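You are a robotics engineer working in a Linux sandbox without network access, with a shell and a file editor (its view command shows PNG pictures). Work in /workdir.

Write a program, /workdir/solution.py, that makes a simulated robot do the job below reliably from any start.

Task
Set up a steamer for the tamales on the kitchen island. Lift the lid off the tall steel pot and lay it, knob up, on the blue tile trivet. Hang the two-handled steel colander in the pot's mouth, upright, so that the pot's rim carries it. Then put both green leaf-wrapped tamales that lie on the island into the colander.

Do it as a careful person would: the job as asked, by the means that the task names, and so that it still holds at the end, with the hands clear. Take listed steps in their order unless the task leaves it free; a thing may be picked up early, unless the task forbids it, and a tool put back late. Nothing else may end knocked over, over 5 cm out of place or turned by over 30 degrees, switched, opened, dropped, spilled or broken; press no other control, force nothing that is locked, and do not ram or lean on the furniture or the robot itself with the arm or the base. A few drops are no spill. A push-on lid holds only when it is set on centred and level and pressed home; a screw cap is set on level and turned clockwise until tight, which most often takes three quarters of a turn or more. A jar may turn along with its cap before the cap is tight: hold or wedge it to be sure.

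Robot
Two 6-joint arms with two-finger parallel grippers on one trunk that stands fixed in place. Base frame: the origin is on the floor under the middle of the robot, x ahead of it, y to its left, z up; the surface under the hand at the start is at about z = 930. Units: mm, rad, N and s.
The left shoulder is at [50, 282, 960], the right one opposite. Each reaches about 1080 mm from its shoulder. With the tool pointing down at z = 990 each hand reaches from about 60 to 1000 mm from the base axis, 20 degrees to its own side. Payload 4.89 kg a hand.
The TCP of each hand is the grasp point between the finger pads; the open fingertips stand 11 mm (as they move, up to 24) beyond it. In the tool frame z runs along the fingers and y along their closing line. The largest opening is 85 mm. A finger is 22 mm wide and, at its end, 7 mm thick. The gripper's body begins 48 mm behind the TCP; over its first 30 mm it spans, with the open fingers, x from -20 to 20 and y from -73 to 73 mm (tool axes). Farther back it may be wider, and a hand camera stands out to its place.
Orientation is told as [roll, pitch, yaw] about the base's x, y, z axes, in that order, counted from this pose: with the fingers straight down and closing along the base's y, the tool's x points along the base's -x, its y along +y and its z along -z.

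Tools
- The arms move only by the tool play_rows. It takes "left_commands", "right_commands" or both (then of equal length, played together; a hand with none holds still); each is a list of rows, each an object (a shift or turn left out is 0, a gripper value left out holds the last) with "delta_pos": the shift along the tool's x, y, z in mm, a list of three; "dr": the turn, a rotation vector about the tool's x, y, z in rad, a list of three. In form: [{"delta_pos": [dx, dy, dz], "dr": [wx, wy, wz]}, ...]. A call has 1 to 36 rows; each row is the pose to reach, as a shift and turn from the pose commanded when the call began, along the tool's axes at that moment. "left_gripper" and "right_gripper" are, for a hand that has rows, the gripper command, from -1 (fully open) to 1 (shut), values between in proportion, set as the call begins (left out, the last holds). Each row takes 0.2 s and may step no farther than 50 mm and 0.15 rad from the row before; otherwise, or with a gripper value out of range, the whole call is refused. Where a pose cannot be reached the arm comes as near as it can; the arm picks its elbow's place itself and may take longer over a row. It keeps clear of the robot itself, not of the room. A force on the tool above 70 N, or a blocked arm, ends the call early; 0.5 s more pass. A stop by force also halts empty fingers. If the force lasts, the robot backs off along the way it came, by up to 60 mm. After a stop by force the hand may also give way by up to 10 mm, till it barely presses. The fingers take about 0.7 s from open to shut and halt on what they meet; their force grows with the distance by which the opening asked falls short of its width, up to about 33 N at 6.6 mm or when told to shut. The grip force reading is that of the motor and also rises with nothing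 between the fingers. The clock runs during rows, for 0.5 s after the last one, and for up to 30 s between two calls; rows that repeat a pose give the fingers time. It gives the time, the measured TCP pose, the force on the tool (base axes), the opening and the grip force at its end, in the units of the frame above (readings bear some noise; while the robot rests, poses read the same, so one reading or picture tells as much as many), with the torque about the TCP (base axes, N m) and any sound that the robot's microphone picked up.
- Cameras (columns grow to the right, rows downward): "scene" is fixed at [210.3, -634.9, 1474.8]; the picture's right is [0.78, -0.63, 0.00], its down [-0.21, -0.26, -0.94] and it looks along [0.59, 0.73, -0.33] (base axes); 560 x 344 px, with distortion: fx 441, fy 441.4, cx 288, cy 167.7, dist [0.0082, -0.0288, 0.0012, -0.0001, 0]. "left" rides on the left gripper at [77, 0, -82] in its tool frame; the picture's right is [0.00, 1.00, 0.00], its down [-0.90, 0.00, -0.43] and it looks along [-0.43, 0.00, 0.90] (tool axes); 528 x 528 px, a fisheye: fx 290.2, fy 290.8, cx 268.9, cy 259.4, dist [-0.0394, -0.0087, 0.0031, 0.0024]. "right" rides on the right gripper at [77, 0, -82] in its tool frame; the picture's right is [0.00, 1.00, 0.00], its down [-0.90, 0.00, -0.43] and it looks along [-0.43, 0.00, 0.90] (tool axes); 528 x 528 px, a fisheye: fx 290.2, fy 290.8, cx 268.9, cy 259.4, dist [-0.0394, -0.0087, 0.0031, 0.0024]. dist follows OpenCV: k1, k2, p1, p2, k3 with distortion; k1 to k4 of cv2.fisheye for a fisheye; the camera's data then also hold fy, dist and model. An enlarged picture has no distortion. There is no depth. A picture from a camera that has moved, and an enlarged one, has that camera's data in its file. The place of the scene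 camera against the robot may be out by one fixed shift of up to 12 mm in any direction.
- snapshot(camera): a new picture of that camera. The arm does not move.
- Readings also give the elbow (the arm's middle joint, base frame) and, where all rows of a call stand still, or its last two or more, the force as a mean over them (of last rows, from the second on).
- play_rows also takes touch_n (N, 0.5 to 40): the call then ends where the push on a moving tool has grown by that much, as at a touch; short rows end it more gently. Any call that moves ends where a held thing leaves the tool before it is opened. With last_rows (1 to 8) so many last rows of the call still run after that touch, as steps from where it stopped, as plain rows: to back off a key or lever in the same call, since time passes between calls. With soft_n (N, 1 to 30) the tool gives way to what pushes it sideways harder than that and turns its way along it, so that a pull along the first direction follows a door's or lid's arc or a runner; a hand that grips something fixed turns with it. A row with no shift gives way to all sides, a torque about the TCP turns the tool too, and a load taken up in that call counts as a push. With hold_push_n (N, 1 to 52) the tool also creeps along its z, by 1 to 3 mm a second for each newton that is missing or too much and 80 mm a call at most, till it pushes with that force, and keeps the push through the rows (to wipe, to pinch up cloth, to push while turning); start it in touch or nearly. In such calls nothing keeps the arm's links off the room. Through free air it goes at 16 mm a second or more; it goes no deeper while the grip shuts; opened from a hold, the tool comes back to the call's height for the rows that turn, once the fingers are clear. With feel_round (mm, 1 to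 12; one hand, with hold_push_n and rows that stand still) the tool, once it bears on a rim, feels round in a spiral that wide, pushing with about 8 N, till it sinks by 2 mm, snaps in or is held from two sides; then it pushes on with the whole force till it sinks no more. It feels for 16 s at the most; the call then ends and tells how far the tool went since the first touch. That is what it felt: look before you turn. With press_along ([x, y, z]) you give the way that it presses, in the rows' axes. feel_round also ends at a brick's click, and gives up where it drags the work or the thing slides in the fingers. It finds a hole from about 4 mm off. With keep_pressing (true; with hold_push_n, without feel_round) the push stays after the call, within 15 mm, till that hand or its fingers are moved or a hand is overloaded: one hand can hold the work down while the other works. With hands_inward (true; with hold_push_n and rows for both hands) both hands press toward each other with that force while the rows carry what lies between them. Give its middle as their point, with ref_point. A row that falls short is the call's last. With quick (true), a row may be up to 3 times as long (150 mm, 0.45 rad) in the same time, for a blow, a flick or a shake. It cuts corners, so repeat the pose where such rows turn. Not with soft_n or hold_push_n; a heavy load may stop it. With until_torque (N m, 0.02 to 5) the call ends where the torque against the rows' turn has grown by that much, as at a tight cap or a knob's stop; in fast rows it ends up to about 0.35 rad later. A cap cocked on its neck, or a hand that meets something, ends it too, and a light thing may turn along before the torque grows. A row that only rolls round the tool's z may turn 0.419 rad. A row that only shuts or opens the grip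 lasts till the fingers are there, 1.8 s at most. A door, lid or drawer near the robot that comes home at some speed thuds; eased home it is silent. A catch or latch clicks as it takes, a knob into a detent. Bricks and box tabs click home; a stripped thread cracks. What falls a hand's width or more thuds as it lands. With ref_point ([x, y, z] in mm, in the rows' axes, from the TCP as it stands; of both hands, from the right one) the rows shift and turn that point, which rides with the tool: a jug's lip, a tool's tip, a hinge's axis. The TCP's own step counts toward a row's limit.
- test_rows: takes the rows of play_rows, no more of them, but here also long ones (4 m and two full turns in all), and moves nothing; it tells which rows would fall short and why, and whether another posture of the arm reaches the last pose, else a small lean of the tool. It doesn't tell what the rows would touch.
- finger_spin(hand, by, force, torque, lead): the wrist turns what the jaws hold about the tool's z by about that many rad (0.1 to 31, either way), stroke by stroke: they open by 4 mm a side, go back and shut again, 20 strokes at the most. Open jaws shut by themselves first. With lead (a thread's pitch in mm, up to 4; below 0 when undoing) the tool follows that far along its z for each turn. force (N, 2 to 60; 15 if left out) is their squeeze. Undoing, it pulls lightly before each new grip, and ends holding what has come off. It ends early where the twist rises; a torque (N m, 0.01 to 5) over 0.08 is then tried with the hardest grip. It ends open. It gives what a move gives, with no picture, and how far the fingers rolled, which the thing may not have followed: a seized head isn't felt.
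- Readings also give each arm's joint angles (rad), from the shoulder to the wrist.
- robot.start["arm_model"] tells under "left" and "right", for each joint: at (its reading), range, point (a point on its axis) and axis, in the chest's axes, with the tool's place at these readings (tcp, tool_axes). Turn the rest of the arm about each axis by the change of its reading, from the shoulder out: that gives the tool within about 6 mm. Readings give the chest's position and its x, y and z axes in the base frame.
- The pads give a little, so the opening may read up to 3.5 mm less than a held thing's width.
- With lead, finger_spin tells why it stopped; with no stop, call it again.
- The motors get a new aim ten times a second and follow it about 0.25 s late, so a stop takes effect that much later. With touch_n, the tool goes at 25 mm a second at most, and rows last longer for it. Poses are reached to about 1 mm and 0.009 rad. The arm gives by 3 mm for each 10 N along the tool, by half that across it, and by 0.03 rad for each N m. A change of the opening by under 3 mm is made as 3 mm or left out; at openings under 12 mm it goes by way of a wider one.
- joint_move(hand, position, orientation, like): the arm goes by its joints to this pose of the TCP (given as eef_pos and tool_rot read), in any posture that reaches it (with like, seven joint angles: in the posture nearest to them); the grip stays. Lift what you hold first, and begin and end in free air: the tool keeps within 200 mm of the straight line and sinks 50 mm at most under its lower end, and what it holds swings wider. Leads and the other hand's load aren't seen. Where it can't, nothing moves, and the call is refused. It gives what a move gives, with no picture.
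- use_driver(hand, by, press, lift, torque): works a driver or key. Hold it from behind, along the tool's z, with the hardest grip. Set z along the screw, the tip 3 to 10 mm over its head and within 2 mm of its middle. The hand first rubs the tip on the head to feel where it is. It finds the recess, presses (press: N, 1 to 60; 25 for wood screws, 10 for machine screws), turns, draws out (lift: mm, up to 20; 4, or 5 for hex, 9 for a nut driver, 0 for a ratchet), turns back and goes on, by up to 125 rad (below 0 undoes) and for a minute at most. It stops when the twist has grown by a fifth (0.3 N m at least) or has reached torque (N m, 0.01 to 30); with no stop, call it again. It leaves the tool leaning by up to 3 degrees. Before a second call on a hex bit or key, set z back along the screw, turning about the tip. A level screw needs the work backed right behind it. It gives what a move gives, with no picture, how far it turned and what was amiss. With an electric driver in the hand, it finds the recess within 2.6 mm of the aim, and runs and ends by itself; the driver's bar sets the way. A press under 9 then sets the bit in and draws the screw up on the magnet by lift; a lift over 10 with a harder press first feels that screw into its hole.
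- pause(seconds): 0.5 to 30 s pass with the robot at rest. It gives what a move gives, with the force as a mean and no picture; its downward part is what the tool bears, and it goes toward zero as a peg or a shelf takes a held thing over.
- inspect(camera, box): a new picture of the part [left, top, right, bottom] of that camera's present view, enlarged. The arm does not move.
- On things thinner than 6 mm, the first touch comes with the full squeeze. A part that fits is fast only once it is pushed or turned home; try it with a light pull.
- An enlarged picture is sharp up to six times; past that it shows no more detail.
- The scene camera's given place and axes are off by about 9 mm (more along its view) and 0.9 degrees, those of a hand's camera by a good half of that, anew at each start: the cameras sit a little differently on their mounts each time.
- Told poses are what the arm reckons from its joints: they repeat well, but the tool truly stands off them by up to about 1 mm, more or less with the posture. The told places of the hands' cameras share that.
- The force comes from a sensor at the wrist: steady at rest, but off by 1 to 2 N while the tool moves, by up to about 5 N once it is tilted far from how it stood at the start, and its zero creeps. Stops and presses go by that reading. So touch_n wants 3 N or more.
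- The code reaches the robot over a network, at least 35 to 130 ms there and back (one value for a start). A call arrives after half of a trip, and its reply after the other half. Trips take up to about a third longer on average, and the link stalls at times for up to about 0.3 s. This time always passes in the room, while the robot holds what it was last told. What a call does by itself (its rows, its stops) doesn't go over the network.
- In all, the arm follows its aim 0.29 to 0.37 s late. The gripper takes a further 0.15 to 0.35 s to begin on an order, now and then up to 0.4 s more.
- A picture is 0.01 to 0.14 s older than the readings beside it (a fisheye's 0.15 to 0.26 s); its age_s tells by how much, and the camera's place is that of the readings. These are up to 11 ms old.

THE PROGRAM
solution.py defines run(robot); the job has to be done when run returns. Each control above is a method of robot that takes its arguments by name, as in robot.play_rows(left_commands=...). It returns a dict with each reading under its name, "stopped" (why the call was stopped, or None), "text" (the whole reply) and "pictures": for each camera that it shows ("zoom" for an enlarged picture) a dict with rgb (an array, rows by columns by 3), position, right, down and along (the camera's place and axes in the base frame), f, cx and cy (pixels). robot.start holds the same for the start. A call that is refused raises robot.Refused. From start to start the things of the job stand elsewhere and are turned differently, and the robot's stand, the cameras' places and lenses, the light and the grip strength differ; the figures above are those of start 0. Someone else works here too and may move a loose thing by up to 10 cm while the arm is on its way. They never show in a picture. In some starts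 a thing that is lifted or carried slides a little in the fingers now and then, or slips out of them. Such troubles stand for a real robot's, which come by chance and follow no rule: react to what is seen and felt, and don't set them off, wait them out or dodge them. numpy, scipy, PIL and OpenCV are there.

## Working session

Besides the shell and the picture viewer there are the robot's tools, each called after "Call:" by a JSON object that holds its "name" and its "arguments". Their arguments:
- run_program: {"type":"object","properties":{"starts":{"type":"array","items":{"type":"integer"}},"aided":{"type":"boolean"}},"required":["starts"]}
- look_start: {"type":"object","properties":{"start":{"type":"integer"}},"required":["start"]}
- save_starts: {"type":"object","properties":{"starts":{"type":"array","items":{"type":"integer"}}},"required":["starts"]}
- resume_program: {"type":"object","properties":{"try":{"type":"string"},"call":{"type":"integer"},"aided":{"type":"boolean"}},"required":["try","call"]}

Start 0 reads:
clock: 0.0
left_eef_pos: [396.7, 260.0, 1303.3]
left_tool_rot: [0.0, 0.0, 0.0]
left_wrist_force: [0.0, 0.0, 0.0]
left_moment: [0.0, 0.0, 0.0]
left_width: 85.2
left_finger_force: 0.0
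left_joint angles: [0.075, -0.246, 0.0, 1.36, 1.114, 1.571, 0.075]
left_elbow: [-43.9, 421.0, 1372.0]
right_eef_pos: [374.5, -101.1, 1303.2]
right_tool_rot: [0.0, 0.0, 0.0]
right_wrist_force: [0.0, 0.0, 0.0]
right_moment: [0.0, 0.0, 0.0]
right_width: 85.2
right_finger_force: 0.1
right_joint angles: [0.489, -0.07, 0.0, 1.216, 1.147, 1.571, 0.489]
right_elbow: [29.9, -427.9, 1384.0]
chest position: [0.0, 0.1, 960.0]
chest axes: [[1.0, 0.0, 0.0], [0.0, 1.0, 0.0], [0.0, 0.0, 1.0]]
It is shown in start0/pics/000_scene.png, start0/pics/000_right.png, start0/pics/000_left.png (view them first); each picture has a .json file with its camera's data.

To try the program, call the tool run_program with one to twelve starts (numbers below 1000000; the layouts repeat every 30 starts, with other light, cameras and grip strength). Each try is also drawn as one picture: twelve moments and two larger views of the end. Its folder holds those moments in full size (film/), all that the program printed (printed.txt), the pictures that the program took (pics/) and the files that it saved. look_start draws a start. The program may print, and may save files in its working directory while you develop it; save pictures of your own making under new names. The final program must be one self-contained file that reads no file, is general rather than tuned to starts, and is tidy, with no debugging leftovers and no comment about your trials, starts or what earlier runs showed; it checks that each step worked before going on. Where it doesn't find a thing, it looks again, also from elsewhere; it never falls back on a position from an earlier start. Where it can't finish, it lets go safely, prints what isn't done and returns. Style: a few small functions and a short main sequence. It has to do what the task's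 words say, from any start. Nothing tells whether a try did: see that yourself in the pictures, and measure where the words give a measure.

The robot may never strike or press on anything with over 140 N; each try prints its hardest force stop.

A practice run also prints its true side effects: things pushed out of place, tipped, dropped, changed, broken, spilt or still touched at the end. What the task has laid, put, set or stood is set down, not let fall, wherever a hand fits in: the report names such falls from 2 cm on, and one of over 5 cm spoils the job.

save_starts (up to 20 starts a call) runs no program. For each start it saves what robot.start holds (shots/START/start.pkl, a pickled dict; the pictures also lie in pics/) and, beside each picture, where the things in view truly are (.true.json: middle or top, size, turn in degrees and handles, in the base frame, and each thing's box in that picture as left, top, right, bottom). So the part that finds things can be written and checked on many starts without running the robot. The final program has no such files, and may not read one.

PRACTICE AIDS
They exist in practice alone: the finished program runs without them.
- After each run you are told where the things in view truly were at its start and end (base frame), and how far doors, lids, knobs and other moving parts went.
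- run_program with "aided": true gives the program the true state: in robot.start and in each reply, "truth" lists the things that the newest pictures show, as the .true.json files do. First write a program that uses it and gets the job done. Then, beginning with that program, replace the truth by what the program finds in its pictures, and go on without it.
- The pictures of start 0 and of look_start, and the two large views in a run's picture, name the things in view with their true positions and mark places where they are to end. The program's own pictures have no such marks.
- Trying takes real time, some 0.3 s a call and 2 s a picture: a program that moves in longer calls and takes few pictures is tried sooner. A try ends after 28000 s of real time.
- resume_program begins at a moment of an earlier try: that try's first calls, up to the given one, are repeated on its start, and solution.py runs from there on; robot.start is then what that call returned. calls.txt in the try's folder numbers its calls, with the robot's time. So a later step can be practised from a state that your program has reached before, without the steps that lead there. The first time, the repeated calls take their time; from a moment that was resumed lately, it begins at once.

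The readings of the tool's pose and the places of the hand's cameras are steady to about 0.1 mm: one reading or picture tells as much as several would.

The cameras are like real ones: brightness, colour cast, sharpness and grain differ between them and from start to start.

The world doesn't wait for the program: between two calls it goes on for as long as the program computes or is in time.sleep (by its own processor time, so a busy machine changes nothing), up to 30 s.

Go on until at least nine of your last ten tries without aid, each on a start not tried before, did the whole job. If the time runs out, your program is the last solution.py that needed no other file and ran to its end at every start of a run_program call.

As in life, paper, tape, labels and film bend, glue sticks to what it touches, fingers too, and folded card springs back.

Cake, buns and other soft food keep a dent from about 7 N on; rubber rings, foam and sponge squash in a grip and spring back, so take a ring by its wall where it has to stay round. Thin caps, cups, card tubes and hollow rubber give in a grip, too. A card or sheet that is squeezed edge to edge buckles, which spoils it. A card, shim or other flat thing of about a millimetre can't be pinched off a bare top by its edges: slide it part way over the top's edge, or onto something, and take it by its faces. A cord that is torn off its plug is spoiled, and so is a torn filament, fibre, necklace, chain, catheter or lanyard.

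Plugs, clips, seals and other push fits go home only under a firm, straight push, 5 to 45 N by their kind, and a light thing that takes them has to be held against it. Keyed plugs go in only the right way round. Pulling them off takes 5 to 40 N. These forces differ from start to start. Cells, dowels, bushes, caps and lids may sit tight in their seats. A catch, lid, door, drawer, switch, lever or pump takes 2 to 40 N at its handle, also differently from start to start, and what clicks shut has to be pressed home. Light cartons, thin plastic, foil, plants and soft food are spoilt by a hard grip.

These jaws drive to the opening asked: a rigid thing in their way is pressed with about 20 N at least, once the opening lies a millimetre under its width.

```bash
cd /workdir; ls -laR . | head -50; cat start0/pics/*.json; nproc; free -g; python3 -V; pip list 2>/dev/null | head -80
```

```text
.:
total 16
drwxr-xr-x  4 agent agent 4096 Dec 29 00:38 .
drwxr-xr-x 22 root  root  4096 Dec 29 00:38 ..
drwxr-xr-x  2 agent agent 4096 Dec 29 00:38 pics
drwxr-xr-x  3 agent agent 4096 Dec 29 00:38 start0

./pics:
total 8
drwxr-xr-x 2 agent agent 4096 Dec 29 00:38 .
drwxr-xr-x 4 agent agent 4096 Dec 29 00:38 ..

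./start0:
total 12
drwxr-xr-x 3 agent agent 4096 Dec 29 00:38 .
drwxr-xr-x 4 agent agent 4096 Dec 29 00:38 ..
drwxr-xr-x 2 agent agent 4096 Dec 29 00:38 pics

./start0/pics:
total 1116
drwxr-xr-x 2 agent agent   4096 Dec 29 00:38 .
drwxr-xr-x 3 agent agent   4096 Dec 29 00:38 ..
-rw-r--r-- 1 agent agent    268 Jan  1  1970 000_left.json
-rw-r--r-- 1 agent agent 395510 Jan  1  1970 000_left.png
-rw-r--r-- 1 agent agent    270 Jan  1  1970 000_right.json
-rw-r--r-- 1 agent agent 350152 Jan  1  1970 000_right.png
-rw-r--r-- 1 agent agent    273 Jan  1  1970 000_scene.json
-rw-r--r-- 1 agent agent 372247 Jan  1  1970 000_scene.png
{"position": [320.1, 259.5, 1384.5], "right": [-0.0006, 1.0, 0.0004], "down": [0.903, 0.0004, 0.4298], "along": [0.4298, 0.0006, -0.903], "f": 290.2, "cx": 268.9, "cy": 259.4, "fy": 290.8, "dist": [-0.0394, -0.0087, 0.0031, 0.0024], "model": "fisheye", "age_s": 0.195}{"position": [297.4, -100.5, 1383.8], "right": [-0.0008, 1.0, 0.0004], "down": [0.9031, 0.0005, 0.4295], "along": [0.4295, 0.0007, -0.9031], "f": 290.2, "cx": 268.9, "cy": 259.4, "fy": 290.8, "dist": [-0.0394, -0.0087, 0.0031, 0.0024], "model": "fisheye", "age_s": 0.17}{"position": [210.3, -634.9, 1474.8], "right": [0.7795, -0.6264, 0.0], "down": [-0.209, -0.26, -0.9427], "along": [0.5905, 0.7348, -0.3336], "f": 441.0, "cx": 288.0, "cy": 167.7, "fy": 441.4, "dist": [0.0082, -0.0288, 0.0012, -0.0001, 0], "model": "radial", "age_s": 0.083}2
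               total        used        free      shared  buff/cache   available
Mem:               3           0           3           0           0           3
Swap:              0           0           0
Python 3.13.15
```

View /workdir/start0/pics/000_scene.png

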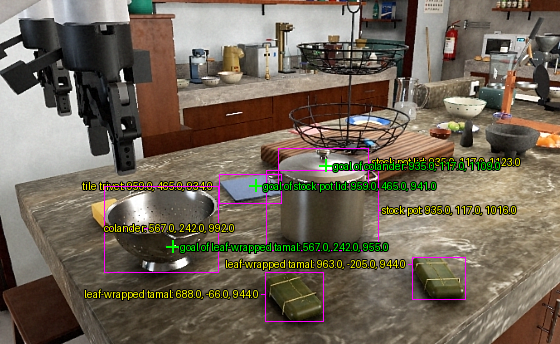

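View /workdir/start0/pics/000_right.png

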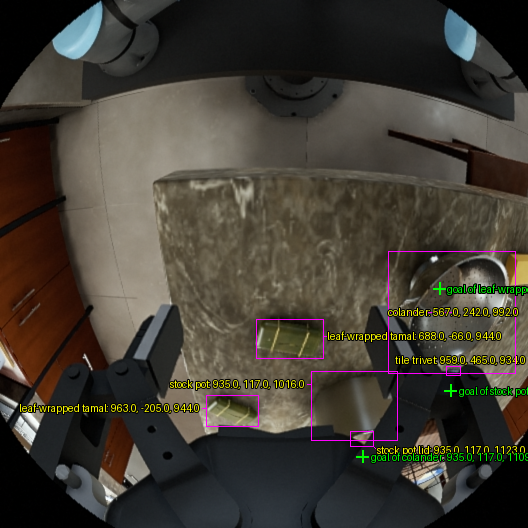

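View /workdir/start0/pics/000_left.png

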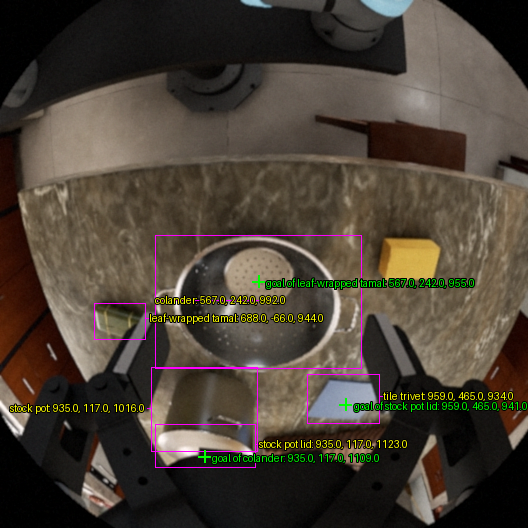

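Call:
{"name": "save_starts", "arguments": {"starts": [0,1,2,3,4,5,6,7,8,9,10,11,12,13,14,15,16,17,18,19]}}

```text
shots/0: start.pkl, pics/000_scene.true.json, pics/000_right.true.json, pics/000_left.true.json
shots/1: start.pkl, pics/000_scene.true.json, pics/000_right.true.json, pics/000_left.true.json
shots/2: start.pkl, pics/000_scene.true.json, pics/000_right.true.json, pics/000_left.true.json
shots/3: start.pkl, pics/000_scene.true.json, pics/000_right.true.json, pics/000_left.true.json
shots/4: start.pkl, pics/000_scene.true.json, pics/000_right.true.json, pics/000_left.true.json
shots/5: start.pkl, pics/000_scene.true.json, pics/000_right.true.json, pics/000_left.true.json
shots/6: start.pkl, pics/000_scene.true.json, pics/000_right.true.json, pics/000_left.true.json
shots/7: start.pkl, pics/000_scene.true.json, pics/000_right.true.json, pics/000_left.true.json
shots/8: start.pkl, pics/000_scene.true.json, pics/000_right.true.json, pics/000_left.true.json
shots/9: start.pkl, pics/000_scene.true.json, pics/000_right.true.json, pics/000_left.true.json
shots/10: start.pkl, pics/000_scene.true.json, pics/000_right.true.json, pics/000_left.true.json
shots/11: start.pkl, pics/000_scene.true.json, pics/000_right.true.json, pics/000_left.true.json
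shots/12: start.pkl, pics/000_scene.true.json, pics/000_right.true.json, pics/000_left.true.json
shots/13: start.pkl, pics/000_scene.true.json, pics/000_right.true.json, pics/000_left.true.json
shots/14: start.pkl, pics/000_scene.true.json, pics/000_right.true.json, pics/000_left.true.json
shots/15: start.pkl, pics/000_scene.true.json, pics/000_right.true.json, pics/000_left.true.json
shots/16: start.pkl, pics/000_scene.true.json, pics/000_right.true.json, pics/000_left.true.json
shots/17: start.pkl, pics/000_scene.true.json, pics/000_right.true.json, pics/000_left.true.json
shots/18: start.pkl, pics/000_scene.true.json, pics/000_right.true.json, pics/000_left.true.json
shots/19: start.pkl, pics/000_scene.true.json, pics/000_right.true.json, pics/000_left.true.json
```

```bash
cd /workdir; ls shots/0 shots/0/pics; cat shots/0/pics/000_scene.true.json; echo; python3 -c "
import pickle
s=pickle.load(open('shots/0/start.pkl','rb'))
for k,v in s.items():
    if k=='pictures':
        for c,p in v.items():
            print(c,{a:(b if a!='rgb' else b.shape) for a,b in p.items()})
    else: print(k,repr(v))
"; python3 -c "import cv2,scipy,numpy;print(cv2.__version__,scipy.__version__,numpy.__version__)"; python3 -c "import matplotlib"; python3 -c "import sklearn"; python3 -c "import torch"; which gcc g++
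```

```text
shots/0:
pics
start.pkl

shots/0/pics:
000_left.json
000_left.png
000_left.true.json
000_right.json
000_right.png
000_right.true.json
000_scene.json
000_scene.png
000_scene.true.json
{"time_s": 0.0, "things": [{"name": "stock pot lid", "centre": [935.0, 117.0, 1123.0], "size": [221.0, 221.0, 54.0], "yaw": 151.0, "tilt": 0, "foot_top_z": [1096.0, 1150.0], "handles": [[935.0, 117.0, 1145.0]], "box": [278, 148, 368, 184]}, {"name": "tile trivet", "centre": [959.0, 465.0, 934.0], "size": [170.0, 170.0, 8.0], "yaw": -104.0, "tilt": 0, "foot_top_z": [930.0, 938.0], "box": [219, 174, 281, 203]}, {"name": "colander", "centre": [567.0, 242.0, 992.0], "size": [300.0, 236.0, 125.0], "yaw": -93.0, "tilt": 0, "foot_top_z": [930.0, 1055.0], "handles": [[559.0, 95.0, 1051.0], [575.0, 389.0, 1051.0]], "box": [104, 186, 218, 272]}, {"name": "stock pot", "centre": [935.0, 117.0, 1016.0], "size": [277.0, 219.0, 172.0], "yaw": 151.0, "tilt": 0, "foot_top_z": [930.0, 1102.0], "handles": [[817.0, 183.0, 1075.0], [1053.0, 51.0, 1075.0]], "box": [266, 170, 378, 250]}, {"name": "leaf-wrapped tamal", "centre": [688.0, -66.0, 944.0], "size": [130.0, 70.0, 28.0], "yaw": -102.0, "tilt": 0, "foot_top_z": [930.0, 958.0], "box": [265, 272, 323, 321]}, {"name": "leaf-wrapped tamal", "centre": [963.0, -205.0, 944.0], "size": [130.0, 70.0, 28.0], "yaw": 55.0, "tilt": 0, "foot_top_z": [930.0, 958.0], "box": [412, 257, 465, 299]}]}
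stopped None
text 'clock: 0.0\nleft_eef_pos: [396.7, 260.0, 1303.3]\nleft_tool_rot: [0.0, 0.0, 0.0]\nleft_wrist_force: [0.0, 0.0, 0.0]\nleft_moment: [0.0, 0.0, 0.0]\nleft_width: 85.2\nleft_finger_force: 0.0\nleft_joint angles: [0.075, -0.246, 0.0, 1.36, 1.114, 1.571, 0.075]\nleft_elbow: [-43.9, 421.0, 1372.0]\nright_eef_pos: [374.5, -101.1, 1303.2]\nright_tool_rot: [0.0, 0.0, 0.0]\nright_wrist_force: [0.0, 0.0, 0.0]\nright_moment: [0.0, 0.0, 0.0]\nright_width: 85.2\nright_finger_force: 0.1\nright_joint angles: [0.489, -0.07, 0.0, 1.216, 1.147, 1.571, 0.489]\nright_elbow: [29.9, -427.9, 1384.0]\nchest position: [0.0, 0.1, 960.0]\nchest axes: [[1.0, 0.0, 0.0], [0.0, 1.0, 0.0], [0.0, 0.0, 1.0]]'
clock 0.0
left_eef_pos [396.7, 260.0, 1303.3]
left_tool_rot [0.0, 0.0, 0.0]
left_wrist_force [0.0, 0.0, 0.0]
left_moment [0.0, 0.0, 0.0]
left_width 85.2
left_finger_force 0.0
left_joint angles [0.075, -0.246, 0.0, 1.36, 1.114, 1.571, 0.075]
left_elbow [-43.9, 421.0, 1372.0]
right_eef_pos [374.5, -101.1, 1303.2]
right_tool_rot [0.0, 0.0, 0.0]
right_wrist_force [0.0, 0.0, 0.0]
right_moment [0.0, 0.0, 0.0]
right_width 85.2
right_finger_force 0.1
right_joint angles [0.489, -0.07, 0.0, 1.216, 1.147, 1.571, 0.489]
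right_elbow [29.9, -427.9, 1384.0]
chest position [0.0, 0.1, 960.0]
chest axes [[1.0, 0.0, 0.0], [0.0, 1.0, 0.0], [0.0, 0.0, 1.0]]
scene {'position': array([ 210.3, -634.9, 1474.8]), 'right': array([ 0.7795, -0.6264,  0.    ]), 'down': array([-0.209 , -0.26  , -0.9427]), 'along': array([ 0.5905,  0.7348, -0.3336]), 'f': 441.0, 'cx': 288.0, 'cy': 167.7, 'fy': 441.4, 'dist': array([ 0.0082, -0.0288,  0.0012, -0.0001,  0.    ]), 'model': 'radial', 'age_s': 0.083, 'rgb': (344, 560, 3)}
right {'position': array([ 297.4, -100.5, 1383.8]), 'right': array([-8.e-04,  1.e+00,  4.e-04]), 'down': array([9.031e-01, 5.000e-04, 4.295e-01]), 'along': array([ 4.295e-01,  7.000e-04, -9.031e-01]), 'f': 290.2, 'cx': 268.9, 'cy': 259.4, 'fy': 290.8, 'dist': array([-0.0394, -0.0087,  0.0031,  0.0024]), 'model': 'fisheye', 'age_s': 0.17, 'rgb': (528, 528, 3)}
left {'position': array([ 320.1,  259.5, 1384.5]), 'right': array([-6.e-04,  1.e+00,  4.e-04]), 'down': array([9.030e-01, 4.000e-04, 4.298e-01]), 'along': array([ 4.298e-01,  6.000e-04, -9.030e-01]), 'f': 290.2, 'cx': 268.9, 'cy': 259.4, 'fy': 290.8, 'dist': array([-0.0394, -0.0087,  0.0031,  0.0024]), 'model': 'fisheye', 'age_s': 0.195, 'rgb': (528, 528, 3)}
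arm_model {'left': {'at': [0.07575, -0.24662, 0.0, 1.35996, 1.11317, 1.5708, 0.07575], 'range': [[-2.96706, 2.96706], [-1.65806, 1.95477], [0.0, 0.0], [0.03491, 2.86234], [-1.15192, 4.76475], [-2.96706, 2.96706], [-3.05433, 3.05433]], 'point': [[60.0, 420.0, 0.0], [49.6, 282.4, 0.0], [49.6, 282.4, 0.0], [-44.0, 420.9, 412.1], [306.7, 394.2, 585.3], [297.1, 267.6, 585.3], [396.8, 260.0, 485.2]], 'axis': [[0.0, 0.0, -1.0], [0.0757, 0.9971, 0.0], [0.0, 0.0, 0.0], [0.0757, 0.9971, 0.0], [-0.0757, -0.9971, 0.0], [0.9971, -0.0757, -0.0002], [0.0002, 0.0, 1.0]], 'slides': [False, False, False, False, False, False, False], 'tcp': [396.7, 260.0, 343.2], 'tool_axes': [[-1.0, 0.0, 0.0002], [0.0, 1.0, 0.0], [-0.0002, 0.0, -1.0]]}, 'right': {'at': [0.48852, -0.07016, 0.0, 1.21667, 1.14633, 1.57062, 0.48817], 'range': [[-2.96706, 2.96706], [-1.65806, 1.95477], [0.0, 0.0], [0.03491, 2.86234], [-1.15192, 4.76475], [-2.96706, 2.96706], [-3.05433, 3.05433]], 'point': [[60.0, -420.0, 0.0], [-4.8, -298.1, 0.0], [-4.8, -298.1, 0.0], [30.4, -427.8, 424.0], [345.9, -260.1, 585.3], [286.3, -148.0, 585.3], [374.6, -101.0, 485.3]], 'axis': [[0.0, 0.0, 1.0], [-0.4694, 0.883, 0.0], [0.0, 0.0, 0.0], [-0.4694, 0.883, 0.0], [0.4694, -0.883, 0.0], [-0.883, -0.4694, 0.0002], [-0.0003, 0.0, -1.0]], 'slides': [False, False, False, False, False, False, False], 'tcp': [374.5, -101.0, 343.2], 'tool_axes': [[-1.0, -0.0004, 0.0003], [-0.0004, 1.0, 0.0], [-0.0003, 0.0, -1.0]]}}
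4.12.0 1.16.1 2.3.5Traceback (most recent call last):
  File "<string>", line 1, in <module>
    import matplotlib
ModuleNotFoundError: No module named 'matplotlib'
Traceback (most recent call last):
  File "<string>", line 1, in <module>
    import sklearn
ModuleNotFoundError: No module named 'sklearn'
Traceback (most recent call last):
  File "<string>", line 1, in <module>
    import torch
ModuleNotFoundError: No module named 'torch'
which: no gcc in (/usr/local/sbin:/usr/local/bin:/usr/sbin:/usr/bin:/sbin:/bin)
which: no g++ in (/usr/local/sbin:/usr/local/bin:/usr/sbin:/usr/bin:/sbin:/bin)
```

```bash
cd /workdir; cat > show_truth.py <<'E'
import json,pickle,sys,glob,os
for s in sorted(int(x) for x in os.listdir('shots')):
    st=pickle.load(open(f'shots/{s}/start.pkl','rb'))
    th={}
    for c in ['scene','left','right']:
        for t in json.load(open(f'shots/{s}/pics/000_{c}.true.json'))['things']:
            th.setdefault((t['name'],tuple(t['centre'])),[t,[]])[1].append(c[0])
    print('==',s,st['left_eef_pos'],st['left_tool_rot'],st['right_eef_pos'],st['right_tool_rot'],st['chest position'],st['pictures']['scene']['position'],st['pictures']['scene']['along'],st['pictures']['scene']['f'])
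    for k in sorted(th):
        t,c=th[k]
        print('   ',t['name'][:14].ljust(14),t['centre'],t['size'],t['yaw'],t['foot_top_z'],t.get('handles',''),''.join(c))
E
python3 show_truth.py
python3 -c "
from PIL import Image
for k in range(2):
  im=Image.new('RGB',(560*3,344*4))
  for i in range(10):
    im.paste(Image.open(f'shots/{k*10+i}/pics/000_scene.png'),((i%3)*560,(i//3)*344))
  im.save(f'/tmp/m{k}.png')
"
```

```text
== 0 [396.7, 260.0, 1303.3] [0.0, 0.0, 0.0] [374.5, -101.1, 1303.2] [0.0, 0.0, 0.0] [0.0, 0.1, 960.0] [ 210.3 -634.9 1474.8] [ 0.5905  0.7348 -0.3336] 441.0
    colander       [567.0, 242.0, 992.0] [300.0, 236.0, 125.0] -93.0 [930.0, 1055.0] [[559.0, 95.0, 1051.0], [575.0, 389.0, 1051.0]] slr
    leaf-wrapped t [688.0, -66.0, 944.0] [130.0, 70.0, 28.0] -102.0 [930.0, 958.0]  slr
    leaf-wrapped t [963.0, -205.0, 944.0] [130.0, 70.0, 28.0] 55.0 [930.0, 958.0]  slr
    stock pot      [935.0, 117.0, 1016.0] [277.0, 219.0, 172.0] 151.0 [930.0, 1102.0] [[817.0, 183.0, 1075.0], [1053.0, 51.0, 1075.0]] slr
    stock pot lid  [935.0, 117.0, 1123.0] [221.0, 221.0, 54.0] 151.0 [1096.0, 1150.0] [[935.0, 117.0, 1145.0]] slr
    tile trivet    [959.0, 465.0, 934.0] [170.0, 170.0, 8.0] -104.0 [930.0, 938.0]  slr
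== 1 [360.6, 145.3, 1365.6] [0.002, 0.0, 0.0] [354.8, -156.6, 1303.1] [0.0, 0.0, 0.0] [0.1, -0.1, 959.9] [1640.8  117.9 1408.3] [-0.9511 -0.0674 -0.3016] 386.1
    colander       [551.0, 80.0, 992.0] [300.0, 236.0, 125.0] 84.0 [930.0, 1055.0] [[566.0, 226.0, 1051.0], [536.0, -66.0, 1051.0]] slr
    leaf-wrapped t [768.0, -266.0, 944.0] [130.0, 70.0, 28.0] 102.0 [930.0, 958.0]  slr
    leaf-wrapped t [1014.0, -179.0, 944.0] [130.0, 70.0, 28.0] -174.0 [930.0, 958.0]  slr
    stock pot      [909.0, 67.0, 1016.0] [277.0, 219.0, 172.0] -100.0 [930.0, 1102.0] [[886.0, -66.0, 1075.0], [932.0, 200.0, 1075.0]] slr
    stock pot lid  [909.0, 67.0, 1123.0] [221.0, 221.0, 54.0] -100.0 [1096.0, 1150.0] [[909.0, 67.0, 1145.0]] slr
    tile trivet    [803.0, 373.0, 934.0] [170.0, 170.0, 8.0] 147.0 [930.0, 938.0]  slr
== 2 [375.5, 100.5, 1324.7] [0.0, 0.0, 0.0] [332.2, -201.5, 1303.5] [0.0, -0.002, 0.002] [-0.0, -0.1, 959.9] [ 750.   873.3 1544.8] [-0.0999 -0.8605 -0.4997] 333.4Traceback (most recent call last):
  File "/workdir/show_truth.py", line 11, in <module>
    print('   ',t['name'][:14].ljust(14),t['centre'],t['size'],t['yaw'],t['foot_top_z'],t.get('handles',''),''.join(c))
                                                     ~^^^^^^^^
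KeyError: 'size'
```

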